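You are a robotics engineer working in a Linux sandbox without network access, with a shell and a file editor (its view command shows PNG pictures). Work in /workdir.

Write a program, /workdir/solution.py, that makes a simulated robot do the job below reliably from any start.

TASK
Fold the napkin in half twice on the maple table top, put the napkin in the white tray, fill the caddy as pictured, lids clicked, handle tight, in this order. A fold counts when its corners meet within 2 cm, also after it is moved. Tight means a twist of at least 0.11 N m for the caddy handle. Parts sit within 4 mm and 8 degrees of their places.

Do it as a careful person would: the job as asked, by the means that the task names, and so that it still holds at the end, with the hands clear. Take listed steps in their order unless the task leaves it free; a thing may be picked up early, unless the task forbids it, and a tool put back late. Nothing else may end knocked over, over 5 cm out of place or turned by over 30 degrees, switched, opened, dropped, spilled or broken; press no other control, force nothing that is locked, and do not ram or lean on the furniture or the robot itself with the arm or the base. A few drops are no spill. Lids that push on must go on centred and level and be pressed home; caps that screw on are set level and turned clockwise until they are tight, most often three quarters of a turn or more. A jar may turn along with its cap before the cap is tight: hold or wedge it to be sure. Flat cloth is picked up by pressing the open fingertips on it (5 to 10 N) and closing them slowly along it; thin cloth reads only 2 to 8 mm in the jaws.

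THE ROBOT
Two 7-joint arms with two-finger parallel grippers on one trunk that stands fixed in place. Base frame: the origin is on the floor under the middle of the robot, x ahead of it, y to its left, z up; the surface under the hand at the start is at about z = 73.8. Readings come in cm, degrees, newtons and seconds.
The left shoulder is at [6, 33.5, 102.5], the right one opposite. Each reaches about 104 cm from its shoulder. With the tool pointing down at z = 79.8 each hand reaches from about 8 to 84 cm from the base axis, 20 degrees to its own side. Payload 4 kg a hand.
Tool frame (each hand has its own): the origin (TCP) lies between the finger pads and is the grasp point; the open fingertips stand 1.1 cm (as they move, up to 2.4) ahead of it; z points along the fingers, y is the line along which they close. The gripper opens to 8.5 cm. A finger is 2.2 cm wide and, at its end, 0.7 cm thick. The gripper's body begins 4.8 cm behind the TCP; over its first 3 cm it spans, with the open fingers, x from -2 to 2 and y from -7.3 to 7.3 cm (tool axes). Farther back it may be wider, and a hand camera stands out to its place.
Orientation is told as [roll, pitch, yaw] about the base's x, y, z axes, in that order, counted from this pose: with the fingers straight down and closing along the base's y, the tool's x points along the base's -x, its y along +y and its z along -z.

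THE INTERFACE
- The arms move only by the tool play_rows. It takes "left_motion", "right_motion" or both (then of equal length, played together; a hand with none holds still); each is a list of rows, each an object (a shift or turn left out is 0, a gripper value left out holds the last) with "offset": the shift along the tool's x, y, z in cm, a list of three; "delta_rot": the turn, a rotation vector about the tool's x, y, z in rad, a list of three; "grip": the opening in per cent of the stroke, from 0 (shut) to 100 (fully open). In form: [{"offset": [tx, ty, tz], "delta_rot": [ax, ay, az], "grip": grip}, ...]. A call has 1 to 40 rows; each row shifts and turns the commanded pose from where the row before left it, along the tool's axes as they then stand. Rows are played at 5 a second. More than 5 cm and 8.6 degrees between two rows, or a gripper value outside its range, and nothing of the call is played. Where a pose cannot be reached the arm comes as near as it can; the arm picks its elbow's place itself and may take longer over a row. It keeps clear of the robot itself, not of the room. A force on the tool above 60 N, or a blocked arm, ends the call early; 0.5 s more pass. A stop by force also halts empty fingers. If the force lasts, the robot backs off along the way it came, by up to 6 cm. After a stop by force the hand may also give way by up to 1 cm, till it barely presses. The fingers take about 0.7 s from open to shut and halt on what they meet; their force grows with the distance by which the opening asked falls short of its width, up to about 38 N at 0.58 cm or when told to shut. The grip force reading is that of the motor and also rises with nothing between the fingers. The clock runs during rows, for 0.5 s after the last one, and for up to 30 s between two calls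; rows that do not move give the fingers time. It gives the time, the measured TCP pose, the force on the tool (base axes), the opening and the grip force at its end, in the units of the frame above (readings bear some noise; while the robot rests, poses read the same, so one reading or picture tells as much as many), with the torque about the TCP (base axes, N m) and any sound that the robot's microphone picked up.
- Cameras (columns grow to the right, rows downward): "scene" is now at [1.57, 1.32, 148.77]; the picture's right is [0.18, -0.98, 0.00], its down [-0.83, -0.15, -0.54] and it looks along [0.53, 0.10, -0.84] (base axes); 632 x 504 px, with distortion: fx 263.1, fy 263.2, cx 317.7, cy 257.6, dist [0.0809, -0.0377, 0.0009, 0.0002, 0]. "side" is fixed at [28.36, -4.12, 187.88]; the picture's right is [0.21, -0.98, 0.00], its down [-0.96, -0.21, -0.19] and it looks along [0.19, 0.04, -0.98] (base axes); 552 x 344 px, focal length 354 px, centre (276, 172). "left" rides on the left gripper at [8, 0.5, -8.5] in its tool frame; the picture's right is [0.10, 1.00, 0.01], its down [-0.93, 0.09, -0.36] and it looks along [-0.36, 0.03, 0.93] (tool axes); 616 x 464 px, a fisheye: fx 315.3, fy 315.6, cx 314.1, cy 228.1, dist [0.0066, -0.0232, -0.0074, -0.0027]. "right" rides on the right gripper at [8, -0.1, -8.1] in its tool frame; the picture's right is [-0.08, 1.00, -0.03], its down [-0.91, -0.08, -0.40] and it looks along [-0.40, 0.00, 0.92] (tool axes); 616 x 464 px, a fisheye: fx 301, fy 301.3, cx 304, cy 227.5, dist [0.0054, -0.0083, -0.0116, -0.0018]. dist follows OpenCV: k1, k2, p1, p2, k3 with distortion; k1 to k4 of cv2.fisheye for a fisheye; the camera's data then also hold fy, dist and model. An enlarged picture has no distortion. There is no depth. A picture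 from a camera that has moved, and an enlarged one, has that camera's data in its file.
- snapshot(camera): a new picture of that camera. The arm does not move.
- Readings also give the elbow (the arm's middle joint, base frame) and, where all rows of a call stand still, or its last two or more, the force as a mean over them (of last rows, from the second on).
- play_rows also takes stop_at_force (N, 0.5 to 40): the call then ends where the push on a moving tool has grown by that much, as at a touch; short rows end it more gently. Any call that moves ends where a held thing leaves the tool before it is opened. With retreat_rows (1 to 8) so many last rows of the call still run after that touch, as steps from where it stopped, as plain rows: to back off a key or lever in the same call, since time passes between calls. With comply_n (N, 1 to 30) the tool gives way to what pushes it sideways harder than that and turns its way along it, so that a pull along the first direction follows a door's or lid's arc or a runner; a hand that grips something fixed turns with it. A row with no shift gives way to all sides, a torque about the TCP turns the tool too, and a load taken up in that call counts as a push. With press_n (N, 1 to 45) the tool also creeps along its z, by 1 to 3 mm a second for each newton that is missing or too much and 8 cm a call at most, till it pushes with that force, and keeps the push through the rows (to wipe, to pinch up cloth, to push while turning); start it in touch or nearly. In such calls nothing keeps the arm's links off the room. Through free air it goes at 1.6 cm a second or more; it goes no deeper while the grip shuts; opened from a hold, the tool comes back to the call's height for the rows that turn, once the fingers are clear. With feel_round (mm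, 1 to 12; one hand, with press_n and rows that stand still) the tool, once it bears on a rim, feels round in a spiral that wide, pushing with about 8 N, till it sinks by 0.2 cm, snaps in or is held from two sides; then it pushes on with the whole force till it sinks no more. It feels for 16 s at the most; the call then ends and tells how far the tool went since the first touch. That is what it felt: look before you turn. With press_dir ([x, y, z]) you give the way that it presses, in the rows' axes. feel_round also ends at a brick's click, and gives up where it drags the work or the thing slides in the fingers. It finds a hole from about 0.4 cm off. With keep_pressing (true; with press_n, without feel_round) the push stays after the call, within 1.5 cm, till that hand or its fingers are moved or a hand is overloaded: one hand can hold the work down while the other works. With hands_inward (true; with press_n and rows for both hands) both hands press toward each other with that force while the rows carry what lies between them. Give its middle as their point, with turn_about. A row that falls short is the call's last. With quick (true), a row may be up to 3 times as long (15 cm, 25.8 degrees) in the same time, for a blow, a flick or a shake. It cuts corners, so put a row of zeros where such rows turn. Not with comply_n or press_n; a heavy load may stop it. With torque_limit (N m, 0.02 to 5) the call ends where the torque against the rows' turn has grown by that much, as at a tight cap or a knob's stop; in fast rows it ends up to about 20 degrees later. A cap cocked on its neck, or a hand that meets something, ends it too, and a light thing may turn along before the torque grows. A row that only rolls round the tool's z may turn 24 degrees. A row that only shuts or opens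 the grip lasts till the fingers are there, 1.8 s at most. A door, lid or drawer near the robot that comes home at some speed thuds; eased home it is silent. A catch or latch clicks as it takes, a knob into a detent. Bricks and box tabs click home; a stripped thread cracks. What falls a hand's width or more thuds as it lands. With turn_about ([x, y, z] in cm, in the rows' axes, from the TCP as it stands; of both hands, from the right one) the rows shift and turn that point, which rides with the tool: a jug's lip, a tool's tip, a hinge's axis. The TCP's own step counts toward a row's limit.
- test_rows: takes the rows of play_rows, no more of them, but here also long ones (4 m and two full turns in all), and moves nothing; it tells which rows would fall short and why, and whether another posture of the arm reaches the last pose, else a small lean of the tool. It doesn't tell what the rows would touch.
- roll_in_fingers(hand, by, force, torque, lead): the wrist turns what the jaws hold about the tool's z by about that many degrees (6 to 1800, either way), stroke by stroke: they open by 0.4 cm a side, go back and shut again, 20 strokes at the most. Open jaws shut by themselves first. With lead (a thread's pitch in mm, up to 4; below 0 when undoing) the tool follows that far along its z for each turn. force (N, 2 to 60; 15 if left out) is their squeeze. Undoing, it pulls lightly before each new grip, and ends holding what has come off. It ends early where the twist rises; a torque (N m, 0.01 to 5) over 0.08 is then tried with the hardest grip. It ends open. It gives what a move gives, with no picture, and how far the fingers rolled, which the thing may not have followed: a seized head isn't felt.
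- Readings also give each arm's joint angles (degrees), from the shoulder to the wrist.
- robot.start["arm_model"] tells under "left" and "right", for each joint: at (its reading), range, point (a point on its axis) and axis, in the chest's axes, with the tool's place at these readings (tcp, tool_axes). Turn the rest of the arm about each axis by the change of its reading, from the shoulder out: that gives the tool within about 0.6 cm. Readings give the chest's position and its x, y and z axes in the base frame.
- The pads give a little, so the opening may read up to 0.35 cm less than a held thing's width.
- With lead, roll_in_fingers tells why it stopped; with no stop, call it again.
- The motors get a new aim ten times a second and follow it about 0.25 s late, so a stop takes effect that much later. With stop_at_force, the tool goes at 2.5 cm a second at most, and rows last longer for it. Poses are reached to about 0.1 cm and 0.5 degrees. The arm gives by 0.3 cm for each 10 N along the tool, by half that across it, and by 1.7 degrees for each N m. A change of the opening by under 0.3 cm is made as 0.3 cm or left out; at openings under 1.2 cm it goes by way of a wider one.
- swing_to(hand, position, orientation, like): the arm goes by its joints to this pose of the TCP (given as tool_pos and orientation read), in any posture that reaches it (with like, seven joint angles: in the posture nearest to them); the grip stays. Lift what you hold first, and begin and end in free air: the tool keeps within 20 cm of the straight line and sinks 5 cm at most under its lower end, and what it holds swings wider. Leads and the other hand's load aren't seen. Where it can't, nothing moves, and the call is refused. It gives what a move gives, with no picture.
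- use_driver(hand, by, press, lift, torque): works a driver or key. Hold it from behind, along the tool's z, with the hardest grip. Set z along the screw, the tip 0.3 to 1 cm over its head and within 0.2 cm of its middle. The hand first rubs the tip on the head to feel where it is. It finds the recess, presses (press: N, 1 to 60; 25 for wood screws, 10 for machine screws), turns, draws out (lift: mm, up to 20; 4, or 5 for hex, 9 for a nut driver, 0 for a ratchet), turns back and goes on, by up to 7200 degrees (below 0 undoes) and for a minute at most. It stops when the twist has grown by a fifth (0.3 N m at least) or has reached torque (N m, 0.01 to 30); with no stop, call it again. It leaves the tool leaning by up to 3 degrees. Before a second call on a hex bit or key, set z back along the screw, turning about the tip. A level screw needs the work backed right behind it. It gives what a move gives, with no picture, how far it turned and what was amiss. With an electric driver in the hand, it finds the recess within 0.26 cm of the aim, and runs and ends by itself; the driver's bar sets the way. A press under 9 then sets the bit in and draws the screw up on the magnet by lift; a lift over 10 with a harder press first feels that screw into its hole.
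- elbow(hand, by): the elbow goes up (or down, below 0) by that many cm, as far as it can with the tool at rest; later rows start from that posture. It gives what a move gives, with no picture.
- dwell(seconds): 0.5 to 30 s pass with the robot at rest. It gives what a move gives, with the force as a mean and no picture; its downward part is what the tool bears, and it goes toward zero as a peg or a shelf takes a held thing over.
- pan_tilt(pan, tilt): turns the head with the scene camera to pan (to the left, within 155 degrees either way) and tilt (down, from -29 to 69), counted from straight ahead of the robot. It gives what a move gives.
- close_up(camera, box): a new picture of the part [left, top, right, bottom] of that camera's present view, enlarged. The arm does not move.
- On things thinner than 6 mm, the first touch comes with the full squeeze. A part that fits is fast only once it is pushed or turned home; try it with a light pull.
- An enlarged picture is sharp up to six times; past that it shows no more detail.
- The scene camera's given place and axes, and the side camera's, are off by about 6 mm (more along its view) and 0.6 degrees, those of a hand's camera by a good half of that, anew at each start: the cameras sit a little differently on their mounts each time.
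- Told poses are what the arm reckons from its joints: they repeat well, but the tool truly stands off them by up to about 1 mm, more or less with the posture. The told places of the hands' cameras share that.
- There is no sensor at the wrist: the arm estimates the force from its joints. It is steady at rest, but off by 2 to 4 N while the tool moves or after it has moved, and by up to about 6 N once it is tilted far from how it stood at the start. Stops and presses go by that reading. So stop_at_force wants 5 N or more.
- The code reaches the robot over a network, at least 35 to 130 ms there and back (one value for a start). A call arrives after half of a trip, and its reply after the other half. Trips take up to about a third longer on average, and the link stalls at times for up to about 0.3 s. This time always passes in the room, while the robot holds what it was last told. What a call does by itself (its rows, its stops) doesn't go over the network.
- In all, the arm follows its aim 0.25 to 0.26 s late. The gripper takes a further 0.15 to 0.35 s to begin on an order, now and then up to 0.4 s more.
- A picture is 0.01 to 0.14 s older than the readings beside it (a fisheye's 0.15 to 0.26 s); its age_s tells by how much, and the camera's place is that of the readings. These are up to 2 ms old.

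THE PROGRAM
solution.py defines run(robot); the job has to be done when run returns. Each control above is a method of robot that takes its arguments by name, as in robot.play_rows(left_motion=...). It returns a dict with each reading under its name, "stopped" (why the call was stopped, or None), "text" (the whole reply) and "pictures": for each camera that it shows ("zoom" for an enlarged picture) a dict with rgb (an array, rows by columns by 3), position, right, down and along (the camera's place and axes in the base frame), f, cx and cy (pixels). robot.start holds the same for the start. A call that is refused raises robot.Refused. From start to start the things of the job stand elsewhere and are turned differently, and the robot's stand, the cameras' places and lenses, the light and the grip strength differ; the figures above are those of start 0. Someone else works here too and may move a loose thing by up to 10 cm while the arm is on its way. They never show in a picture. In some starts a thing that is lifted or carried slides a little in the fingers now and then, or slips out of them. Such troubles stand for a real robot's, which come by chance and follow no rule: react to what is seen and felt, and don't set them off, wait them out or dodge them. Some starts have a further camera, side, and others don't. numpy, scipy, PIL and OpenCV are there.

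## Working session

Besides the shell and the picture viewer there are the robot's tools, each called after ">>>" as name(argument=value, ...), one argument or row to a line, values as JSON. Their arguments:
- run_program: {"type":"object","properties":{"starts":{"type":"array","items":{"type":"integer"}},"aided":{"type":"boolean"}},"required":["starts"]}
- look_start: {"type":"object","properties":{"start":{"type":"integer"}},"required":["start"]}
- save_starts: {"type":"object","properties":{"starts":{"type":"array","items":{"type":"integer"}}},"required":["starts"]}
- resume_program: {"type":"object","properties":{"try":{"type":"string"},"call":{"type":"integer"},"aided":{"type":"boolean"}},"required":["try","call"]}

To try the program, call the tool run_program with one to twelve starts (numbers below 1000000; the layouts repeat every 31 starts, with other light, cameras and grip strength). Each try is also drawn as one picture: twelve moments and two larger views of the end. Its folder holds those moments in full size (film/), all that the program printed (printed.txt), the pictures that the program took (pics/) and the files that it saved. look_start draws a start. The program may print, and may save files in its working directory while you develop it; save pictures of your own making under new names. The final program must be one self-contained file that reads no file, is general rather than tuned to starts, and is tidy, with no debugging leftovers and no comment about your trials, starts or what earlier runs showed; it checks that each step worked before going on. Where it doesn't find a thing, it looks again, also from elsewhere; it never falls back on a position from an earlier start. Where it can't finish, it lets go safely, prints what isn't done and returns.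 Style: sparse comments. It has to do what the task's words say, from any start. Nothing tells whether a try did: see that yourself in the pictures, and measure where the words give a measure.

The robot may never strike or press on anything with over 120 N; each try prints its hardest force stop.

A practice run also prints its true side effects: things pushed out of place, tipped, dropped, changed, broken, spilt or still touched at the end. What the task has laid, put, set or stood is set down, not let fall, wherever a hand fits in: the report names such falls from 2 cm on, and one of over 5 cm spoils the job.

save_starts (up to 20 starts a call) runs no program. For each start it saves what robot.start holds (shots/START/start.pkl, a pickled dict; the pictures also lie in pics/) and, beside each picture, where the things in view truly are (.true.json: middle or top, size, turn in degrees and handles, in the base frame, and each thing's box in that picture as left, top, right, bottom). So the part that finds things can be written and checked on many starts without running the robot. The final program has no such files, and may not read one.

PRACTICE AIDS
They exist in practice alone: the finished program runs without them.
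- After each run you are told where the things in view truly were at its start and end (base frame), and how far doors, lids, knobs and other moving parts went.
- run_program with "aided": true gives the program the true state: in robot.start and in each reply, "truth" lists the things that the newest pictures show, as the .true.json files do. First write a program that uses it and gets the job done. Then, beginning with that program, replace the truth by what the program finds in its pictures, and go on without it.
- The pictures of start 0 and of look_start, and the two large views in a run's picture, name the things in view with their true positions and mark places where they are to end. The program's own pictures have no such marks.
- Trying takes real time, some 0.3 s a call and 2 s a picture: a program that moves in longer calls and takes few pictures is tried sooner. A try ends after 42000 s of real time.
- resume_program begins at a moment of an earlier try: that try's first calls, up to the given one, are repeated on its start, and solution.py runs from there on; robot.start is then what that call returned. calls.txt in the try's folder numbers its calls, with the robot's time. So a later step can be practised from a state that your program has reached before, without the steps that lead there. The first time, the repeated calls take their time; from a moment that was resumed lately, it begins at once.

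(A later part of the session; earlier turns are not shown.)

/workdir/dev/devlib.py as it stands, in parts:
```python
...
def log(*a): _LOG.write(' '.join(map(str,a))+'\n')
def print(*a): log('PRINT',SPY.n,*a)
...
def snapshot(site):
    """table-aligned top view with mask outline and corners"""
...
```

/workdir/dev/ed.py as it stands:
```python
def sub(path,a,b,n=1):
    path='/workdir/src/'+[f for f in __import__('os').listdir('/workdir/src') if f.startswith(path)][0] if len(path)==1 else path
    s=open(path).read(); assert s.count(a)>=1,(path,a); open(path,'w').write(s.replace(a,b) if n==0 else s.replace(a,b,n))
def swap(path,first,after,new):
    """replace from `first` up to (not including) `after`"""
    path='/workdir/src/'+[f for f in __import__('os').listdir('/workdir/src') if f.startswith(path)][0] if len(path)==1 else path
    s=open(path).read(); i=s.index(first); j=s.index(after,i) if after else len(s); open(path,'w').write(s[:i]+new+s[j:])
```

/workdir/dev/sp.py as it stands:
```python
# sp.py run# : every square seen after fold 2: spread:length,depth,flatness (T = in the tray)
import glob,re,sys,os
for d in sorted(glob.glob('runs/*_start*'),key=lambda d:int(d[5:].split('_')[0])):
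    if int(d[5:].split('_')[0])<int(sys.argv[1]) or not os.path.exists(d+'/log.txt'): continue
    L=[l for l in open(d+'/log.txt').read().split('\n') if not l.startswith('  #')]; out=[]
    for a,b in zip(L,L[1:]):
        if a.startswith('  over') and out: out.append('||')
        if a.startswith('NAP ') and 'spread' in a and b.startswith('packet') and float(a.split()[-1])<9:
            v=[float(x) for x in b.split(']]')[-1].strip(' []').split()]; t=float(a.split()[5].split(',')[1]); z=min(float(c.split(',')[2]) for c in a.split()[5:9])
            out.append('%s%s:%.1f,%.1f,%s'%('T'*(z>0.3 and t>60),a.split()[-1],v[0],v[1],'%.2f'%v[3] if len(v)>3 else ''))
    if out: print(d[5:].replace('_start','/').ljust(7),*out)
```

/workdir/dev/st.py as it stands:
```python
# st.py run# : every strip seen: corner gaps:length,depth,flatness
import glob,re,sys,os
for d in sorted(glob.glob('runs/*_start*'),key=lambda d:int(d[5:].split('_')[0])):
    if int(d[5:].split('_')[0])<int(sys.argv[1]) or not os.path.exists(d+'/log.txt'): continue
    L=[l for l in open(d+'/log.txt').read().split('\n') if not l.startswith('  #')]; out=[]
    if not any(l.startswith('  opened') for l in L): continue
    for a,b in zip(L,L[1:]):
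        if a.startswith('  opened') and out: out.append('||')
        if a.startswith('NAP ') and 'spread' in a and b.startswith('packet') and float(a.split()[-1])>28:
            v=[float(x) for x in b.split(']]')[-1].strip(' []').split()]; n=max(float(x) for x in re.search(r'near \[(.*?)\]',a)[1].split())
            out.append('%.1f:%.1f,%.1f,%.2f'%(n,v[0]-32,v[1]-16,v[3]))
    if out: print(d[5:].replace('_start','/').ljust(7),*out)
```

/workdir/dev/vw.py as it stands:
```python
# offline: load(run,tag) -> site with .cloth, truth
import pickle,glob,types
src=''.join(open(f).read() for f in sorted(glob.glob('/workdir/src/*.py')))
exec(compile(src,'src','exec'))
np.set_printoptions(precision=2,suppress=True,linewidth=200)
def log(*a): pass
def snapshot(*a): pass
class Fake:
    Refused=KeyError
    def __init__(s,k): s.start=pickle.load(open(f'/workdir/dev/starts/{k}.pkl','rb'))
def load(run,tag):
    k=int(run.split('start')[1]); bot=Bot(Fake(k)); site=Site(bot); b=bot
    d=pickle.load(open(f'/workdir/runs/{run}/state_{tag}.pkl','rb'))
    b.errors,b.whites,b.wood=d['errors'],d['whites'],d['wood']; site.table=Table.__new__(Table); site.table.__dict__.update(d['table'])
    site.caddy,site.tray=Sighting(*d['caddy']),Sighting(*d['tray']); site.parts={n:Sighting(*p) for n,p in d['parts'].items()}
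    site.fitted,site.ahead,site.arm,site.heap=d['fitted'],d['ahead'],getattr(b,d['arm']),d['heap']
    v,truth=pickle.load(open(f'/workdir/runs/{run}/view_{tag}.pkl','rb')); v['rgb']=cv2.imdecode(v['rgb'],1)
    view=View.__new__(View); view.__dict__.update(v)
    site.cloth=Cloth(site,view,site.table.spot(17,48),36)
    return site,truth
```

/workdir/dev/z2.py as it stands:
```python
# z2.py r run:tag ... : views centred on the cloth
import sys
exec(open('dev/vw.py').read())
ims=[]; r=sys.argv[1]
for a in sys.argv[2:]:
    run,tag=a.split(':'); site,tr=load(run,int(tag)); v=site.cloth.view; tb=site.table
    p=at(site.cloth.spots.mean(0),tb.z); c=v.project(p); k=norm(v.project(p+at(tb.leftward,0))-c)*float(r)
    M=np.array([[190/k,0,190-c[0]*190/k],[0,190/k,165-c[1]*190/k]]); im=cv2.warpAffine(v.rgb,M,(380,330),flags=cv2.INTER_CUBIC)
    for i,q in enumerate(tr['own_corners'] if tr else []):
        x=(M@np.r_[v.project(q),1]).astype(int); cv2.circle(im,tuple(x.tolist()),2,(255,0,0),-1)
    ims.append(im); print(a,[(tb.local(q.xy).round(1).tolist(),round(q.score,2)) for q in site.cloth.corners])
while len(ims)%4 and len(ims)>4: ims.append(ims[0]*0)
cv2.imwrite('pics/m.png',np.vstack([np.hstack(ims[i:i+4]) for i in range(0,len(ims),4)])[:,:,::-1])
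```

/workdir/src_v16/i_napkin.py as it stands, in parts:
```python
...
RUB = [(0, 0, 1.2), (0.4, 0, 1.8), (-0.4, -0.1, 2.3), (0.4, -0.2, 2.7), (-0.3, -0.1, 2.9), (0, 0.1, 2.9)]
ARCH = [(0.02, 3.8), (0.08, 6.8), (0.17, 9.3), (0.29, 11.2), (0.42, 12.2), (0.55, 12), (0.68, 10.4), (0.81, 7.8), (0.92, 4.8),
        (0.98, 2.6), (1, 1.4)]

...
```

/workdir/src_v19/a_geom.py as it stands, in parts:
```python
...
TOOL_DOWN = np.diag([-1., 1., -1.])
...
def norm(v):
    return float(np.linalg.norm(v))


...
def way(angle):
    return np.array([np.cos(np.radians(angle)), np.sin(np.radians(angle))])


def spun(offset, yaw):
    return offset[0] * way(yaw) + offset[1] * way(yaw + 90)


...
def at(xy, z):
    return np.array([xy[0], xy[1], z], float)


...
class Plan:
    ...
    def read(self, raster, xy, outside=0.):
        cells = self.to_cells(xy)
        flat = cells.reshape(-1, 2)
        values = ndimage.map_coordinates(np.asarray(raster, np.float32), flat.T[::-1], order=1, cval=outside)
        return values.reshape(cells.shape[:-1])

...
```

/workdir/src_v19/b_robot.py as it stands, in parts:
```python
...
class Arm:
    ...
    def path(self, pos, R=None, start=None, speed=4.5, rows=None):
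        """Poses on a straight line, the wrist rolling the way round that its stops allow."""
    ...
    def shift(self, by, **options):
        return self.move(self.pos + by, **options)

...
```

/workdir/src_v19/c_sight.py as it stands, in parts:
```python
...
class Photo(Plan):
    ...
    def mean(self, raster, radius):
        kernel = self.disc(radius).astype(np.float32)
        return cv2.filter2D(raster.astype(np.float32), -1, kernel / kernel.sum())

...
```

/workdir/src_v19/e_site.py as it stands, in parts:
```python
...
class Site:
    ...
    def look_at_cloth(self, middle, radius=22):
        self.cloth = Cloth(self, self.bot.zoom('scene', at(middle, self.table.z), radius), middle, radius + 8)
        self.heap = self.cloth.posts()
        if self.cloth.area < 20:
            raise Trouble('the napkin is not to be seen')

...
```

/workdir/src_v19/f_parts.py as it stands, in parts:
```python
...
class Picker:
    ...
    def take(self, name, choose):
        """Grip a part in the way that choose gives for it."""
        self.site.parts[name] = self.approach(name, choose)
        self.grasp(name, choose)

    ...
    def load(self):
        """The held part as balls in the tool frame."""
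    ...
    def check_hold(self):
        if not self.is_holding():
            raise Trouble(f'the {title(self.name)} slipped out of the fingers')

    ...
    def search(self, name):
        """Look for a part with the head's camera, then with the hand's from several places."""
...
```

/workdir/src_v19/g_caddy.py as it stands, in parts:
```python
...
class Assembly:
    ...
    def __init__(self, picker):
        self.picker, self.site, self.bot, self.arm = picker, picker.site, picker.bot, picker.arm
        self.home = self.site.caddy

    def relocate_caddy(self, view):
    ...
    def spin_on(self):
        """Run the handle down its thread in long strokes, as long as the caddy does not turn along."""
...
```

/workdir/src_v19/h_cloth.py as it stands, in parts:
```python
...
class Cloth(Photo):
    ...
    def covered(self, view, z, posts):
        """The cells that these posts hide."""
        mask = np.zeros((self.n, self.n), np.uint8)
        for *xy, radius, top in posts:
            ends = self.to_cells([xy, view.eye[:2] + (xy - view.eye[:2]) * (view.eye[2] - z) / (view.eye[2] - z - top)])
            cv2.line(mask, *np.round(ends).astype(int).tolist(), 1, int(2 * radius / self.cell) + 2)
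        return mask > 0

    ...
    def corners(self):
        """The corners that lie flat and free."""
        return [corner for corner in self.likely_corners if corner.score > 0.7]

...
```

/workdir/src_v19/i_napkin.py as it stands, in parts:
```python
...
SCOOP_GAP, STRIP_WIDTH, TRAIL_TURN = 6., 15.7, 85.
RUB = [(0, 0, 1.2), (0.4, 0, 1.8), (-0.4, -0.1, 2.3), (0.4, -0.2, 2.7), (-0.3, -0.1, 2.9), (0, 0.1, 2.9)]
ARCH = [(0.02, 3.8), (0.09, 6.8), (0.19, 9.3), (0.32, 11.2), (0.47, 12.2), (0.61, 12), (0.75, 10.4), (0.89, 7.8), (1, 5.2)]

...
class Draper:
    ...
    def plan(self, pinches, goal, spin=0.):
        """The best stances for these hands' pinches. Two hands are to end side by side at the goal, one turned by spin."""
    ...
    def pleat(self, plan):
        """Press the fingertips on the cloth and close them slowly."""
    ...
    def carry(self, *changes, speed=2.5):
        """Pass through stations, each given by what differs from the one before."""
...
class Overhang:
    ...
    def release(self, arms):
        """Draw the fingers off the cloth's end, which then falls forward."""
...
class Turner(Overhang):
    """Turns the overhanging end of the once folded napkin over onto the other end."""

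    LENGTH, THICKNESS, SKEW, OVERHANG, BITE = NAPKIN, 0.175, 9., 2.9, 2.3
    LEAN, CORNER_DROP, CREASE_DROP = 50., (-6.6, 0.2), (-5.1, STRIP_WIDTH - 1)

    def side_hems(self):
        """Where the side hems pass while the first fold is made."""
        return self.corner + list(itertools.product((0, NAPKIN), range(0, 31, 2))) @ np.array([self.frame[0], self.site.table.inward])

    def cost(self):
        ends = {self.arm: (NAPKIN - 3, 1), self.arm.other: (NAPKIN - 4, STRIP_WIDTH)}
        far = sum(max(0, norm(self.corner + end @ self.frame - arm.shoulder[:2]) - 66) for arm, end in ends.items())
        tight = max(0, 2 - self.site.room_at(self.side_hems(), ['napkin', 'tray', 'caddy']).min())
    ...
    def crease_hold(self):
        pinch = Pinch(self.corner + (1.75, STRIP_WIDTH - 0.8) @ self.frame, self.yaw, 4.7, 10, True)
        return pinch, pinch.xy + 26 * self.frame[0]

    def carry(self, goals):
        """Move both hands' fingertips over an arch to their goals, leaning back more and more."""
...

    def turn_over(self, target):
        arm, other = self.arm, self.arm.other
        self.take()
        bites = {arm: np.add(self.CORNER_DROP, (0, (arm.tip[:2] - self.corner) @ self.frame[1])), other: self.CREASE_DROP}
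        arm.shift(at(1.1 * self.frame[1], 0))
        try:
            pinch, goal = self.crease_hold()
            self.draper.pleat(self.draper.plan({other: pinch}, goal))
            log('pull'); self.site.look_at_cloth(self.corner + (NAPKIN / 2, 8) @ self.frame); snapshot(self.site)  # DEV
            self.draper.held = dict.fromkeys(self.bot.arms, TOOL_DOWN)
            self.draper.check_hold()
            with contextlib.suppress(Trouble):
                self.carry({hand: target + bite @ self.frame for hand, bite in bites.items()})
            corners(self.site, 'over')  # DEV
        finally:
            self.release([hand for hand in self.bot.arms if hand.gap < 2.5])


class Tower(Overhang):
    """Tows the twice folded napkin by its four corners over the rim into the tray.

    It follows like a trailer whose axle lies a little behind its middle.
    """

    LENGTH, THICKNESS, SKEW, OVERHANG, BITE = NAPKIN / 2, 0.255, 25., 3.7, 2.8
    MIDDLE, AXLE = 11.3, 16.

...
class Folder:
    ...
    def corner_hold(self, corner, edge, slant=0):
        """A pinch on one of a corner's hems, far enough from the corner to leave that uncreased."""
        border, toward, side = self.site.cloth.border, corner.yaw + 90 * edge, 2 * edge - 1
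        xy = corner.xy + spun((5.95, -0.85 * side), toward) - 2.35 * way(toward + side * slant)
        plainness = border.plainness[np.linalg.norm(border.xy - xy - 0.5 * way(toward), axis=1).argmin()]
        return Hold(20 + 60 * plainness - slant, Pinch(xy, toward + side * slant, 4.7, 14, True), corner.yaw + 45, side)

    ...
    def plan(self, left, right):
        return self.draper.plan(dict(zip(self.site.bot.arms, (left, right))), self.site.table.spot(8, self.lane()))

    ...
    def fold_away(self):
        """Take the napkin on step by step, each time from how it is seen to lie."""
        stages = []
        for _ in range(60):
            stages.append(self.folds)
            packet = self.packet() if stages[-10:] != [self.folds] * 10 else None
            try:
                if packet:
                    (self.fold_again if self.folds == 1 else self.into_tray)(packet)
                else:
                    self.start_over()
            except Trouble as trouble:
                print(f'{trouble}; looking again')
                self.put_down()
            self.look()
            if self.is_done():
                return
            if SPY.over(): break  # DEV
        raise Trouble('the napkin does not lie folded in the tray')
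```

```bash
cd /workdir && python3 dev/st.py 138 | head -30; python3 dev/sp.py 138 | head -30; for r in 158 170 171 168 161; do echo == $r; grep -v '^  #' runs/151_start$r/log.txt | grep -E '^(PRINT|lengths|packet|take |  over|  opened|slipped|hands)' | sed -E 's/packet \[\[.*\]\] /P/; s/lengths /L/; s/ span.*//; s/  over.*/OVER/; s/  opened.*/FOLD1/; s/take .*/t/; s/; looking again//' | tr '\n' ' ' | sed -E 's/ +/ /g'; echo; done
```

```text
138/6   0.9:-0.5,0.2,0.89 0.9:-0.3,0.3,0.90
138/12  0.8:0.1,0.1,0.90 0.8:0.3,0.3,0.88 0.8:-0.1,0.5,0.86 0.9:-0.3,0.4,0.84 0.9:-0.1,0.4,0.86
139/3   0.4:0.0,0.3,0.90 0.4:0.2,0.3,0.89 0.5:0.2,0.4,0.90
139/15  1.0:-0.0,0.6,0.85 1.0:-0.0,0.5,0.85
139/0   1.8:-1.8,0.5,0.71 || 0.5:-0.2,0.5,0.86 0.5:-0.2,0.6,0.83
139/25  1.1:-0.3,0.5,0.84 0.8:-0.3,0.5,0.82 || 0.8:-0.2,0.5,0.78 0.6:-0.2,0.6,0.76 0.8:-0.1,0.6,0.80
139/1   0.5:0.1,0.3,0.90 0.5:0.0,0.4,0.89 0.5:-0.1,0.5,0.89
139/17  0.9:0.3,0.4,0.89 0.8:0.4,0.5,0.89 1.0:0.3,0.4,0.90
139/30  1.5:0.7,0.7,0.88 1.5:1.0,0.6,0.87 1.5:1.0,0.6,0.87 1.4:1.2,0.6,0.89 1.4:1.5,0.6,0.89
139/6   1.4:0.2,0.3,0.88 0.4:0.2,0.5,0.88 0.6:0.2,0.5,0.89
139/13  0.8:0.0,0.4,0.89 0.9:-0.1,0.4,0.89 0.7:-0.1,0.4,0.89
141/19  1.7:-0.5,0.6,0.79 1.4:-0.5,0.8,0.78 1.2:-0.3,0.5,0.79
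141/18  0.8:-0.0,0.5,0.90 0.9:0.1,0.5,0.90
141/30  3.0:1.1,1.3,0.88 || 1.0:-0.1,0.3,0.83 0.9:-0.0,0.6,0.84 0.9:-0.0,0.6,0.84
141/0   1.2:0.4,0.2,0.86 1.4:0.2,0.4,0.82 1.5:0.7,0.5,0.84 1.2:0.6,0.5,0.84 1.0:0.7,0.4,0.84
141/25  1.1:0.3,0.4,0.88 1.2:0.2,0.5,0.88 1.4:0.3,0.5,0.87 1.4:0.3,0.4,0.89
141/12  0.4:0.0,0.4,0.88 0.5:-0.1,0.5,0.89
141/26  1.1:-0.0,0.4,0.89 0.8:-0.2,0.4,0.90 0.8:-0.1,0.5,0.90
141/5   1.4:-0.5,0.4,0.82 1.3:-0.7,0.6,0.77 1.3:-0.7,0.6,0.78
141/15  0.6:-0.2,0.5,0.86 0.5:-0.0,0.4,0.83 0.6:0.1,0.5,0.86
141/8   1.7:-0.2,0.3,0.85 1.1:-0.4,0.5,0.85 1.3:-0.4,0.5,0.85
141/23  1.6:0.2,0.4,0.78 1.6:0.1,0.6,0.76 1.7:-0.1,0.6,0.75 1.9:0.4,0.6,0.77
148/126 0.4:-0.1,0.3,0.89 0.8:-0.2,0.3,0.87
148/125 1.9:-0.1,0.5,0.86 1.8:0.0,0.6,0.87 1.4:0.2,0.6,0.87
148/138 1.3:0.0,0.5,0.83 0.9:0.0,0.5,0.81 || 0.9:-0.3,0.6,0.85 0.7:-0.2,0.7,0.79 0.7:0.0,0.5,0.83 0.7:0.2,0.5,0.83
148/129 1.8:-0.3,0.4,0.86 1.9:-0.2,0.4,0.85 1.9:-0.3,0.4,0.87
148/135 0.5:0.1,0.2,0.88 0.5:0.1,0.3,0.88 0.5:0.3,0.3,0.88 0.6:0.2,0.2,0.88 0.5:-0.0,0.3,0.89 0.6:0.1,0.2,0.89 0.5:0.2,0.2,0.89
148/136 0.6:-0.2,0.1,0.85 0.5:-0.1,0.3,0.85 0.6:-0.3,0.4,0.84 0.6:-0.2,0.5,0.84
148/128 0.4:-0.1,0.3,0.89 0.5:0.0,0.3,0.91
148/131 0.9:0.1,0.3,0.86 0.6:0.1,0.4,0.85 0.8:0.1,0.5,0.86 || 0.9:-0.8,0.4,0.81 0.8:-0.8,0.6,0.79
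138/6   1.9:16.7,16.7,0.75 1.9:17.3,17.7,0.82
138/12  1.5:16.2,17.3,0.87
139/3   1.9:16.1,16.9,0.70 2.1:16.8,16.6,0.82 T1.9:17.4,15.3,0.70
139/15  1.2:16.6,17.4,0.88
139/0   0.8:16.9,17.1,0.88
139/25  1.0:16.9,17.1,0.87
139/1   1.4:16.4,16.9,0.76 1.4:17.0,16.8,0.83 T1.3:15.9,14.7,0.77
139/17  1.3:16.5,16.8,0.78 1.5:16.9,16.8,0.82 T1.3:16.2,14.9,0.75
139/6   0.8:16.6,16.5,0.86 0.8:16.6,17.1,0.88 T0.6:15.2,16.9,0.76
139/13  1.1:16.5,16.8,0.85 1.2:16.5,17.3,0.89 T1.1:15.2,15.6,0.81
141/19  1.6:16.4,17.4,0.85 1.6:16.7,16.7,0.84 T1.7:15.3,17.3,0.74
141/18  1.5:16.4,16.6,0.73 1.4:17.0,16.5,0.79 T1.7:16.5,16.8,0.69
141/30  0.8:16.6,16.9,0.89
141/0   2.1:16.4,17.0,0.42 2.3:16.6,16.8,0.54 T1.8:16.3,17.1,0.57
141/25  1.5:16.1,16.6,0.78 1.7:16.6,16.8,0.87 T1.7:17.2,15.5,0.80
141/12  5.5:14.8,16.5,0.61 6.4:14.8,16.4,0.42
141/26  1.1:16.5,16.7,0.87 1.1:16.9,16.9,0.88 T1.1:15.3,15.7,0.87
141/5   7.3:15.0,17.1,0.52 7.4:15.6,16.8,0.40
141/15  1.9:16.5,17.1,0.80 1.9:17.0,17.0,0.83 T3.4:16.8,16.0,0.59
141/8   1.3:16.4,16.9,0.89 2.0:16.4,16.8,0.89 T0.9:15.9,15.5,0.89
141/23  2.2:16.5,17.1,0.82 2.5:17.4,16.8,0.84 T2.1:15.7,15.9,0.78
142/27  1.5:16.4,16.8,0.85
143/28  1.6:16.6,16.8,0.86
144/27  1.1:16.4,16.5,0.87
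145/28  2.0:16.4,16.7,0.83
146/27  1.8:16.6,16.9,0.85
147/28  1.7:16.7,16.5,0.86
148/126 1.2:16.7,16.9,0.83 1.3:17.2,16.9,0.86 T1.5:15.7,15.6,0.80
148/125 1.5:16.5,17.4,0.86 2.1:16.8,17.1,0.85 T1.3:15.7,15.6,0.81
148/138 1.6:16.6,16.9,0.70 1.6:17.1,17.7,0.71 || 1.1:16.5,17.2,0.81 1.4:16.6,16.7,0.88 T1.0:16.4,16.7,0.73
== 158
t t t L[24.72 24.66] L[24.54] L[24.92 24.88] t t t L[23.73 24.72] L[23.73 25.62] L[26.35 24.64] t t t L[26.02 24.76] L[26. 25.83] FOLD1 P[ 31.61 16.27 521.55 0.9 ] P[ 31.73 16.38 524.12 0.9 ] OVER P[ 15.68 16.95 258.23 0.37] t t L[16.5 25.25] L[26.37 26.32] FOLD1 P[ 31.27 16.48 514.69 0.74] t t t t t t 
== 170
t t t L[26.28 26.3 ] FOLD1 P[ 31.93 16.64 535.88 0.84] P[ 32.09 16.51 536.15 0.85] OVER P[ 16.72 17.18 287.86 0.51] t t t t t t L[26.28 26.48] FOLD1 P[ 31.91 16.45 529.45 0.9 ] P[ 32.02 16.5 529.94 0.89] OVER P[ 15.3 16.95 257.26 0.44] t P[ 15.45 16.95 257.69 0.5 ] t t t L[26.12 26.32] FOLD1 P[ 31.9 16.4 530.71 0.88] P[ 31.97 16.48 531.65 0.88] P[ 32.02 16.4 530.66 0.88] OVER P[ 16.58 17.08 280.01 0.66] P[ 17.09 16.97 280.6 0.75] P[ 17.04 16.36 247.7 0.49] t t t L[26.17 26.32] FOLD1 P[ 31.84 16.32 527.4 0.88] P[ 31.91 16.47 527.9 0.88] OVER P[ 16.51 17.12 288.7 0.79] 
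== 171
PRINT 32 something is in the way where the pink lid was to go; trying again t t t t PRINT 120 the left hand does not reach its place t t t L[26.68 26.37] FOLD1 P[ 31.67 16.03 505.1 0.76] t t t L[26.24 26.53] FOLD1 P[ 31.64 16.35 520.49 0.83] P[ 31.71 16.47 522.76 0.82] P[ 31.57 16.4 522.92 0.82] OVER P[ 17.22 16.84 286.13 0.4 ] t t t t t t t t slipped ['right'] t t L[25.51 27. ] L[26.08 26.22] FOLD1 P[ 31.51 16.52 515.88 0.76] P[ 31.29 16.56 522.61 0.72] P[ 31.02 16.6 522.07 0.61] t t t 
== 168
t t t t t t t t L[26. 26.27] FOLD1 P[ 31.81 16.36 515.18 0.8 ] P[ 31.78 16.47 523.08 0.78] t t t t t t t L[25.32 26.52] L[24.22 25.26] L[25.89 26.35] FOLD1 P[ 31.51 16.56 519.19 0.73] t t t L[25.8 26.37] FOLD1 P[ 31.84 16.21 512.6 0.81] P[ 31.82 16.23 521.84 0.82] P[ 31.76 16.27 522.36 0.81] P[ 31.73 16.3 522.34 0.8 ] OVER P[ 16.27 16.69 273.53 0.81] P[ 17.67 16.54 280.89 0.81] P[ 15.06 15.9 227.41 0.78] 
== 161
t t L[23.64] L[25.16] L[23.65] t t t t t t t t t L[26.07] FOLD1 P[ 32.5 17.03 545.85 0.87] t t t L[26.52] FOLD1 P[ 32.19 16.59 534.92 0.86] P[ 32.14 16.69 534.69 0.85] OVER P[ 16.75 17.41 285.19 0.87] P[ 16.77 16.57 276.39 0.86] P[ 15.27 14.45 215.28 0.78] 
```

```bash
cd /workdir && python3 - <<'E'
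import pickle
D=pickle.load(open('dev/f8.pkl','rb'))
import numpy as np
w=[]
for o in D:
    c=o['post'][1]; s=np.linalg.norm(c[:,None]-c,axis=2).max()
    if s>4 or o['name'] in ('139/3','141/0'): w.append(o['name'].replace('/','_start')+':%d'%o['tags'][2])
open('/tmp/a','w').write(' '.join(w))
E
python3 dev/z2.py 13 $(cat /tmp/a); grep -n -B4 -A8 '^  over' runs/141_start12/log.txt | cut -c1-260
```

```text
139_start3:16 [([17.8, 44.3], 0.78), ([0.5, 46.3], 0.78)]
141_start0:25 [([20.0, 45.9], 0.89), ([2.6, 45.8], 0.73)]
141_start12:33 [([17.8, 41.4], 0.85), ([0.8, 43.4], 0.72)]
141_start5:25 [([19.4, 53.3], 0.8), ([2.7, 53.6], 0.78), ([19.5, 39.3], 0.77)]
148_start131:15 [([3.0, 19.9], 0.81), ([18.0, 36.3], 0.8)]
148_start153:20 [([3.9, 36.7], 0.85)]
151_start158:37 []
151_start170:26 [([18.0, 62.8], 0.81)]
567-NAP 32 call 471 0.47 2.7,58.1,0.0 -1.2,28.1,2.1 -1.6,27.1,3.0 2.8,57.8,0.1 near [0.3 1.4 1.4 0.3] spread 31.5
568-arc 36 [[-33.0, -2.0], [-14.0, 20.0]]
569-  #472 play_rows  r31.2 t1030.8 L [48.93, 27.3, 77.77] [34.0, -2.5, 175.5] F[-2.8, 0.0, 3.7] g0.2 j[-30, 51, -24, 102, -20, 44, 32] R [34.67, 26.61, 78.42] [14.2, 20.1, 178.6] F[2.5, -0.1, 2.6] g0.2 j[64, 77, -47, 35, -114, -94, 86] 
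570-  #473 snapshot {'camera': 'scene'} r1.0 t  
571:  over 2.8,57.7,0.0 2.1,55.4,2.9 2.2,55.7,3.7 2.8,57.3,0.1 g 0.2 0.2 call 473
572-  #474 play_rows  r5.9 t1032.2 L [49.07, 27.34, 77.72] [33.5, -2.5, 175.6] F[1.8, 0.9, 2.6] g1.51 j[-29, 51, -23, 102, -20, 44, 31] R [34.61, 26.54, 78.37] [14.2, 20.0, 178.6] F[0.5, 1.0, 1.8] g1.51 j[64, 77, -48, 35, -114, -94, 85] 
573-  #475 play_rows  r5.0 t1034.0 L [49.41, 29.49, 81.01] [33.4, -2.5, 175.6] F[0.1, -1.1, 0.8] g4.52 j[-31, 47, -23, 99, -19, 50, 31] R [33.31, 27.61, 82.02] [14.0, 20.0, 178.6] F[0.2, 0.3, 1.1] g4.56 j[67, 76, -48, 30, -114, -98, 88] 
574-  #476 play_rows  r1.0 t1035.8 L [49.36, 29.5, 87.02] [33.4, -2.5, 175.6] F[0.2, 0.2, 1.4] g4.52 j[-40, 45, -39, 97, -7, 55, 16] R [33.28, 27.62, 88.08] [13.9, 20.0, 178.5] F[-0.3, 1.9, 1.8] g4.56 j[68, 73, -48, 24, -114, -104, 93] 
575-  #477 play_rows  r2.9 t1040.6 L [24.12, 63.08, 106.9] [0.1, -0.1, -121.4] F[0.0, -0.7, 0.5] g4.52 j[-69, 6, -11, 96, 1, 78, -1] R [35.93, -50.95, 107.39] [-0.1, 0.1, 149.1] F[0.1, 0.6, 1.2] g4.56 j[-85, 45, -108, 94, -137, -99, 128] 
576-  #478 play_rows  r0.5 t1041.4 R [35.97, -50.87, 107.44] [0.3, 0.2, 149.1] F[-0.4, 0.5, 0.7] g4.56 j[-85, 45, -108, 94, -137, -100, 128] 
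577-  #479 swing_to  r7.8 t1055.4 R [35.99, -50.97, 108.81] [0.0, 0.2, 149.0] F[0.4, 1.5, 0.4] g4.56 j[-49, 6, -20, 93, 2, 81, -2] 
578-  #480 close_up {'camera': 'scene', 'box': [116, 159, 320, 321]} r0.7 t  
579-  #481 close_up {'camera': 'scene', 'box': [170, 172, 430, 380]} r0.6 t  
```

View /workdir/pics/m.png

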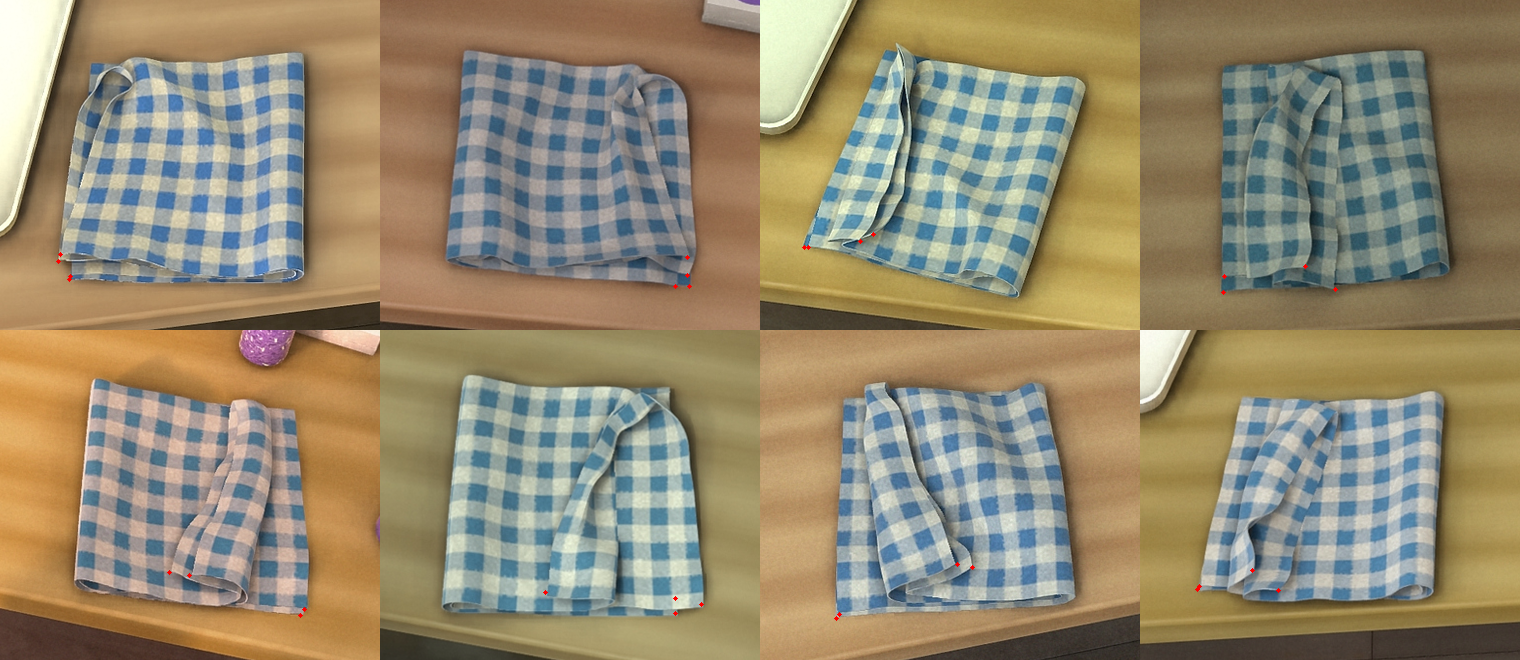

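```bash
cd /workdir && cat > dev/f10.py <<'E'
import re,os,sys,glob,numpy as np
for d in sorted(glob.glob('runs/*_start*')):
    if int(d[5:8])<int(sys.argv[1]) or not os.path.exists(d+'/log.txt'): continue
    L=open(d+'/log.txt').read().split('\n')
    for i,l in enumerate(L):
        if not l.startswith('  over'): continue
        try:
            back=lambda s:next(x for x in L[i::-1] if x.startswith(s)); fw=lambda s:next(x for x in L[i:] if x.startswith(s))
            pr=next(x for x in L[i::-1] if 'press_n' in x)
            h=1 if float(back('  taken').split(' g ')[1].split()[0])<1 else -1
            a=eval(back('arc')[back('arc').index('['):])[::h]; s=fw('NAP ').split()[-1]
            print(d[5:].replace('_start','/').ljust(8),'LR'[h<0],'corner',a[0],'crease',a[1],'pleat g',re.search(r' g([\d.]+)',pr)[1],'over g',*l.split(' g ')[1].split()[:2][::h],'spread',s,'flat',fw('packet').strip(' ]').split()[-1],'***'*(float(s)>3))
        except StopIteration: pass
E
python3 dev/f10.py 138
```

```text
138/12   R corner [-14.0, 14.0] crease [-46.0, -2.0] pleat g 0.59 over g 0.2 0.36 spread 1.5 flat 0.87 
138/6    L corner [-32.0, 22.0] crease [-33.0, -9.0] pleat g 0.19 over g 0.19 0.19 spread 1.9 flat 0.75 
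139/0    L corner [-32.0, 21.0] crease [-48.0, -3.0] pleat g 0.43 over g 0.2 0.43 spread 0.8 flat 0.88 
139/1    R corner [-29.0, 20.0] crease [-42.0, -6.0] pleat g 0.53 over g 0.2 0.36 spread 1.4 flat 0.76 
139/13   L corner [-28.0, 25.0] crease [-40.0, -2.0] pleat g 0.2 over g 0.2 0.2 spread 1.1 flat 0.85 
139/15   R corner [-13.0, 25.0] crease [-31.0, -1.0] pleat g 0.33 over g 0.21 0.33 spread 1.2 flat 0.88 
139/17   R corner [-38.0, 18.0] crease [-38.0, -14.0] pleat g 0.29 over g 0.21 0.32 spread 1.3 flat 0.78 
139/25   L corner [-16.0, 21.0] crease [-49.0, 1.0] pleat g 1.17 over g 0.2 1.12 spread 1.0 flat 0.87 
139/3    R corner [-39.0, 16.0] crease [-31.0, -13.0] pleat g 0.52 over g 0.2 0.2 spread 1.9 flat 0.7 
139/6    L corner [-29.0, 16.0] crease [-51.0, -1.0] pleat g 0.64 over g 0.19 0.32 spread 0.8 flat 0.86 
141/0    L corner [-37.0, 18.0] crease [-50.0, -7.0] pleat g 0.29 over g 0.2 0.29 spread 2.1 flat 0.42 
141/12   R corner [-14.0, 20.0] crease [-33.0, -2.0] pleat g 0.2 over g 0.2 0.2 spread 5.5 flat 0.61 ***
141/15   R corner [-19.0, 25.0] crease [-46.0, -1.0] pleat g 0.21 over g 0.21 0.21 spread 1.9 flat 0.8 
141/18   R corner [-19.0, 24.0] crease [-45.0, 4.0] pleat g 0.23 over g 0.2 0.23 spread 1.5 flat 0.73 
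141/19   L corner [-19.0, 18.0] crease [-51.0, -5.0] pleat g 1.16 over g 0.16 0.88 spread 1.6 flat 0.85 
141/23   L corner [-33.0, 18.0] crease [-51.0, -3.0] pleat g 0.44 over g 0.21 0.27 spread 2.2 flat 0.82 
141/25   L corner [-13.0, 16.0] crease [-48.0, 1.0] pleat g 0.64 over g 0.2 0.33 spread 1.5 flat 0.78 
141/26   L corner [-14.0, 20.0] crease [-46.0, 0.0] pleat g 0.49 over g 0.2 0.43 spread 1.1 flat 0.87 
141/5    R corner [-34.0, 20.0] crease [-51.0, -2.0] pleat g 0.67 over g 0.2 0.17 spread 7.3 flat 0.52 ***
141/8    R corner [-39.0, 15.0] crease [-38.0, -15.0] pleat g 0.59 over g 0.2 0.36 spread 1.3 flat 0.89 
142/27   L corner [-33.0, 14.0] crease [-53.0, -0.0] pleat g 0.56 over g 0.19 0.25 spread 1.5 flat 0.85 
143/28   R corner [-24.0, 22.0] crease [-51.0, 2.0] pleat g 0.32 over g 0.19 0.32 spread 1.6 flat 0.86 
144/27   L corner [-33.0, 15.0] crease [-52.0, 0.0] pleat g 0.28 over g 0.19 0.28 spread 1.1 flat 0.87 
145/28   R corner [-24.0, 22.0] crease [-51.0, 2.0] pleat g 0.32 over g 0.19 0.26 spread 2.0 flat 0.83 
146/27   L corner [-27.0, 18.0] crease [-53.0, -0.0] pleat g 0.31 over g 0.19 0.28 spread 1.8 flat 0.85 
147/28   R corner [-19.0, 22.0] crease [-51.0, 2.0] pleat g 0.32 over g 0.19 0.29 spread 1.7 flat 0.86 
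148/125  R corner [-39.0, 16.0] crease [-57.0, -3.0] pleat g 0.51 over g 0.2 0.31 spread 1.5 flat 0.86 
148/126  R corner [-40.0, 15.0] crease [-56.0, -8.0] pleat g 0.68 over g 0.2 0.28 spread 1.2 flat 0.83 
148/128  R corner [-38.0, 19.0] crease [-54.0, -3.0] pleat g 0.28 over g 0.2 0.28 spread 1.3 flat 0.84 
148/129  R corner [-34.0, 20.0] crease [-51.0, -2.0] pleat g 0.86 over g 0.2 0.23 spread 1.4 flat 0.85 
148/131  L corner [-39.0, 17.0] crease [-56.0, -3.0] pleat g 0.84 over g 0.2 0.28 spread 9.1 flat 0.46 ***
148/131  L corner [-39.0, 17.0] crease [-56.0, -3.0] pleat g 0.56 over g 0.2 0.2 spread 1.1 flat 0.88 
148/134  L corner [-19.0, 29.0] crease [-51.0, -2.0] pleat g 0.44 over g 0.2 0.24 spread 1.0 flat 0.81 
148/135  R corner [-38.0, 17.0] crease [-55.0, -3.0] pleat g 0.2 over g 0.2 0.16 spread 1.1 flat 0.81 
148/136  R corner [-19.0, 20.0] crease [-49.0, -2.0] pleat g 0.32 over g 0.2 0.28 spread 1.4 flat 0.87 
148/138  L corner [-25.0, 20.0] crease [-51.0, -2.0] pleat g 0.24 over g 0.19 0.24 spread 1.6 flat 0.7 
148/138  L corner [-25.0, 19.0] crease [-50.0, 2.0] pleat g 0.81 over g 0.19 0.27 spread 1.1 flat 0.81 
148/153  L corner [-29.0, 12.0] crease [-52.0, 2.0] pleat g 0.24 over g 0.2 0.2 spread 0.26 flat 0.48 
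151/155  L corner [-33.0, 17.0] crease [-53.0, -2.0] pleat g 0.36 over g 0.21 0.36 spread 0.8 flat 0.89 
151/158  R corner [-39.0, 15.0] crease [-56.0, -7.0] pleat g 0.77 over g 0.19 0.29 spread 9.3 flat 0.37 ***
151/161  L corner [-33.0, 19.0] crease [-51.0, -0.0] pleat g 0.68 over g 0.2 0.44 spread 1.9 flat 0.87 
151/163  R corner [-33.0, 19.0] crease [-51.0, -3.0] pleat g 0.65 over g 0.21 0.29 spread 1.8 flat 0.9 
151/164  L corner [-38.0, 18.0] crease [-53.0, -4.0] pleat g 0.68 over g 0.2 0.27 spread 1.4 flat 0.86 
151/168  L corner [-34.0, 20.0] crease [-50.0, -2.0] pleat g 0.44 over g 0.2 0.4 spread 2.6 flat 0.81 
151/170  R corner [-23.0, 26.0] crease [-51.0, 1.0] pleat g 0.29 over g 0.19 0.26 spread 1.9 flat 0.51 
151/170  R corner [-24.0, 26.0] crease [-51.0, 1.0] pleat g 0.8 over g 0.19 0.7 spread 6.1 flat 0.44 ***
151/170  R corner [-24.0, 25.0] crease [-51.0, 1.0] pleat g 0.38 over g 0.19 0.38 spread 1.7 flat 0.66 
151/170  R corner [-24.0, 26.0] crease [-51.0, 1.0] pleat g 0.19 over g 0.19 0.19 spread 2.5 flat 0.79 
151/171  L corner [-38.0, 16.0] crease [-56.0, -1.0] pleat g 0.45 over g 0.19 0.19 spread 2.3 flat 0.4 
151/172  R corner [-33.0, 17.0] crease [-52.0, -2.0] pleat g 0.32 over g 0.2 0.32 spread 1.5 flat 0.85 
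151/185  R corner [-18.0, 32.0] crease [-49.0, -0.0] pleat g 0.4 over g 0.2 0.4 spread 2.3 flat 0.89 
```

```bash
cd /workdir && cat > /tmp/e.py <<'E'
exec(open('dev/ed.py').read())
sub('i',"spun((5.95, -0.85 * side), toward)","spun((5.6, -0.85 * side), toward)")
sub('i',"""ARCH = [(0.02, 3.8), (0.09, 6.8), (0.19, 9.3), (0.32, 11.2), (0.47, 12.2), (0.61, 12), (0.75, 10.4), (0.89, 7.8), (1, 5.2)]""",
"""ARCH = [(0.02, 3.8), (0.08, 6.8), (0.17, 9.3), (0.29, 11.2), (0.42, 12.2), (0.55, 12), (0.68, 10.4), (0.81, 7.8), (0.92, 4.8),
        (0.98, 2.6), (1, 1.4)]""")
sub('i',"""    LEAN, CORNER_DROP, CREASE_DROP = 50., (-6.6, 0.2), (-5.1, STRIP_WIDTH - 1)
""","""    LEAN, DRIFT, CORNER_DROP, CREASE_DROP = 50., (-0.8, 0.95), (-3.2, -0.4), (-2.4, STRIP_WIDTH - 1.6)
""")
swap('i',"    def turn_over(self, target):","class Tower(Overhang):",'''    def outer_corners(self, near):
        """The two points of the outline that stand out most near the far corner. They lie apart where the plies do."""
        spots = self.site.cloth.spots
        spots = spots[np.linalg.norm(spots - near, axis=1).argsort()[:1000]]
        return spots[(spots @ self.frame.T @ way(np.array([-20, -72]))).argmax(0)]

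    def turn_over(self, target):
        """Gives where the corners lay that are now covered."""
        arm, other, target = self.arm, self.arm.other, target + self.DRIFT @ self.frame
        self.take()
        bites = {arm: np.add(self.CORNER_DROP, (0, (arm.tip[:2] - self.corner) @ self.frame[1])), other: self.CREASE_DROP}
        arm.shift(at(1.1 * self.frame[1], 0))
        try:
            pinch, goal = self.crease_hold()
            self.draper.pleat(self.draper.plan({other: pinch}, goal))
            self.draper.held = dict.fromkeys(self.bot.arms, TOOL_DOWN)
            self.draper.check_hold()
            self.site.look_at_cloth(target + (-6, 6) @ self.frame, 13)
            log('pull'); snapshot(self.site)  # DEV
            lower = self.outer_corners(target)
            if norm(lower.mean(0) - target) < 2:
                target = lower.mean(0)
            with contextlib.suppress(Trouble):
                self.carry({hand: target + bite @ self.frame for hand, bite in bites.items()})
            corners(self.site, 'over')  # DEV
        finally:
            self.release([hand for hand in self.bot.arms if hand.gap < 2.5])
        return lower - lower.mean(0) + target


''')
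sub('g',"            self.home = self.site.caddy\n            self.spin_on()","            self.home = self.home._replace(xy=self.site.caddy.xy)\n            self.spin_on()")
E
python3 /tmp/e.py; cat dev/ed.py; grep -n -B12 -A3 '^  over' runs/148_start131/log.txt | head -18 | cut -c1-200; python3 - <<'E'
import pickle
for o in pickle.load(open('/workdir/dev/f8.pkl','rb')):
    if o['name'] in ('148/131','151/158','151/170','141/5','141/12'): print(o['name'],o['tags'])
E
sed -n '185,200p' runs/148_start131/calls.txt | cut -c1-150; grep -c . runs/148_start131/calls.txt
```

```text
def sub(path,a,b,n=1):
    path='/workdir/src/'+[f for f in __import__('os').listdir('/workdir/src') if f.startswith(path)][0] if len(path)==1 else path
    s=open(path).read(); assert s.count(a)>=1,(path,a); open(path,'w').write(s.replace(a,b) if n==0 else s.replace(a,b,n))
def swap(path,first,after,new):
    """replace from `first` up to (not including) `after`"""
    path='/workdir/src/'+[f for f in __import__('os').listdir('/workdir/src') if f.startswith(path)][0] if len(path)==1 else path
    s=open(path).read(); i=s.index(first); j=s.index(after,i) if after else len(s); open(path,'w').write(s[:i]+new+s[j:])
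273-  #224 play_rows  r4.5 t461.6 L [37.17, 15.38, 76.51] [59.7, -8.7, -168.0] F[2.8, 0.4, -0.6] g0.2 j[-16, 62, 2, 133, -88, 60, 96] 
274-  #225 play_rows  r2.8 t462.4 L [38.23, 15.45, 76.48] [59.7, -8.7, -168.1] F[1.7, 1.0, 0.0] g0.2 j[-16, 61, 2, 131, -87, 60, 94] 
275-  #226 play_rows  r16.4 t467.5 R [50.88, 15.37, 85.32] [0.2, -0.2, -173.3] F[-2.4, -0.8, 0.4] g4.72 j[46, 59, -4, 47, 4, 75, -42] 
276-  #227 play_rows  r3.1 t468.5 R [50.87, 15.49, 82.33] [-0.2, 0.1, -173.3] F[-0.7, -0.1, 0.9] g4.72 j[46, 60, -4, 50, 4, 70, -42] 
277-  #228 play_rows  r4.7 t469.8 R [50.88, 15.5, 76.98] [-0.2, 0.2, -173.3] F[-2.4, -0.3, 1.8] g4.72 j[46, 63, -4, 52, 4, 64, -42] 
278-  #229 play_rows {'press_n': 10} r17.3 t473.4 R [51.11, 13.59, 76.91] [-0.5, 0.3, -173.0] F[-2.6, 2.2, 10.7] g0.84 j[44, 61, -4, 57, 4, 61, -41] 
279-pull
280-  #230 close_up {'camera': 'scene', 'box': [240, 211, 437, 368]} r0.8 t  
281-NAP 14 call 230 0.47 3.0,19.9,0.2 -1.8,50.0,2.3 -1.9,50.3,2.4 2.6,20.2,-0.0 near [0.5 0.3 0.3 0.5] spread 30.8
282-arc 8 [[-39.0, 17.0], [-56.0, -3.0]]
283-  #231 play_rows  r33.2 t480.4 L [40.11, -11.25, 81.42] [-39.6, 16.2, -179.2] F[3.8, 0.4, 0.7] g0.2 j[78, 76, 43, 38, -9, 101, -60] R [53.58, -11.83, 80.44] [-55.7, -3.1, -171.8] F[-8.7, 0.7, -0.6
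284-  #232 snapshot {'camera': 'scene'} r0.9 t  
285:  over 2.9,20.2,0.1 1.6,23.9,6.6 1.9,23.7,7.0 2.5,20.4,-0.0 g 0.2 0.28 call 232
286-  #233 play_rows  r10.9 t482.9 L [40.16, -11.34, 81.42] [-39.4, 16.4, -179.3] F[-1.7, 0.6, 0.5] g1.53 j[78, 76, 44, 38, -9, 100, -60] R [53.5, -11.86, 80.44] [-55.6, -3.1, -171.8] F[-4.7, 0.6, -1.
287-  #234 play_rows  r5.0 t484.6 L [39.05, -13.63, 84.21] [-39.6, 15.7, -178.9] F[-1.4, 0.9, 0.4] g4.52 j[75, 78, 43, 26, -9, 111, -61] R [54.46, -15.11, 82.57] [-55.6, -3.1, -172.0] F[-5.0, -1.5, -1
288-  #235 play_rows  r0.8 t485.8 L [38.87, -13.22, 90.3] [-39.4, 15.7, -178.9] F[-1.1, 1.1, -0.8] g4.52 j[75, 73, 43, 24, -7, 116, -58] R [54.37, -15.19, 88.6] [-55.6, -3.1, -172.0] F[-4.3, -0.8, -1.
--
656-  #534 play_rows  r2.4 t1188.7 L [37.18, 17.0, 76.5] [60.2, 0.3, -173.0] F[3.3, 0.6, -0.8] g0.2 j[-23, 62, -2, 132, -84, 56, 106] 
141/12 (31, 32, 33)
141/5 (23, 24, 25)
148/131 (13, 14, 15)
148/131 (36, 37, 38)
151/158 (35, 36, 37)
151/170 (9, 10, 11)
151/170 (24, 25, 26)
151/170 (37, 38, 39)
151/170 (50, 51, 52)
185 388.7 s snapshot
186 389.9 s play_rows
187 391.0 s play_rows
188 392.4 s play_rows
189 392.4 s snapshot
190 396.8 s play_rows
191 400.7 s play_rows
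192 402.6 s play_rows
193 406.5 s play_rows
194 407.9 s play_rows
195 412.2 s play_rows
196 412.2 s close_up
197 412.5 s close_up
198 412.7 s close_up
199 417.6 s play_rows
200 419.4 s play_rows
551
```

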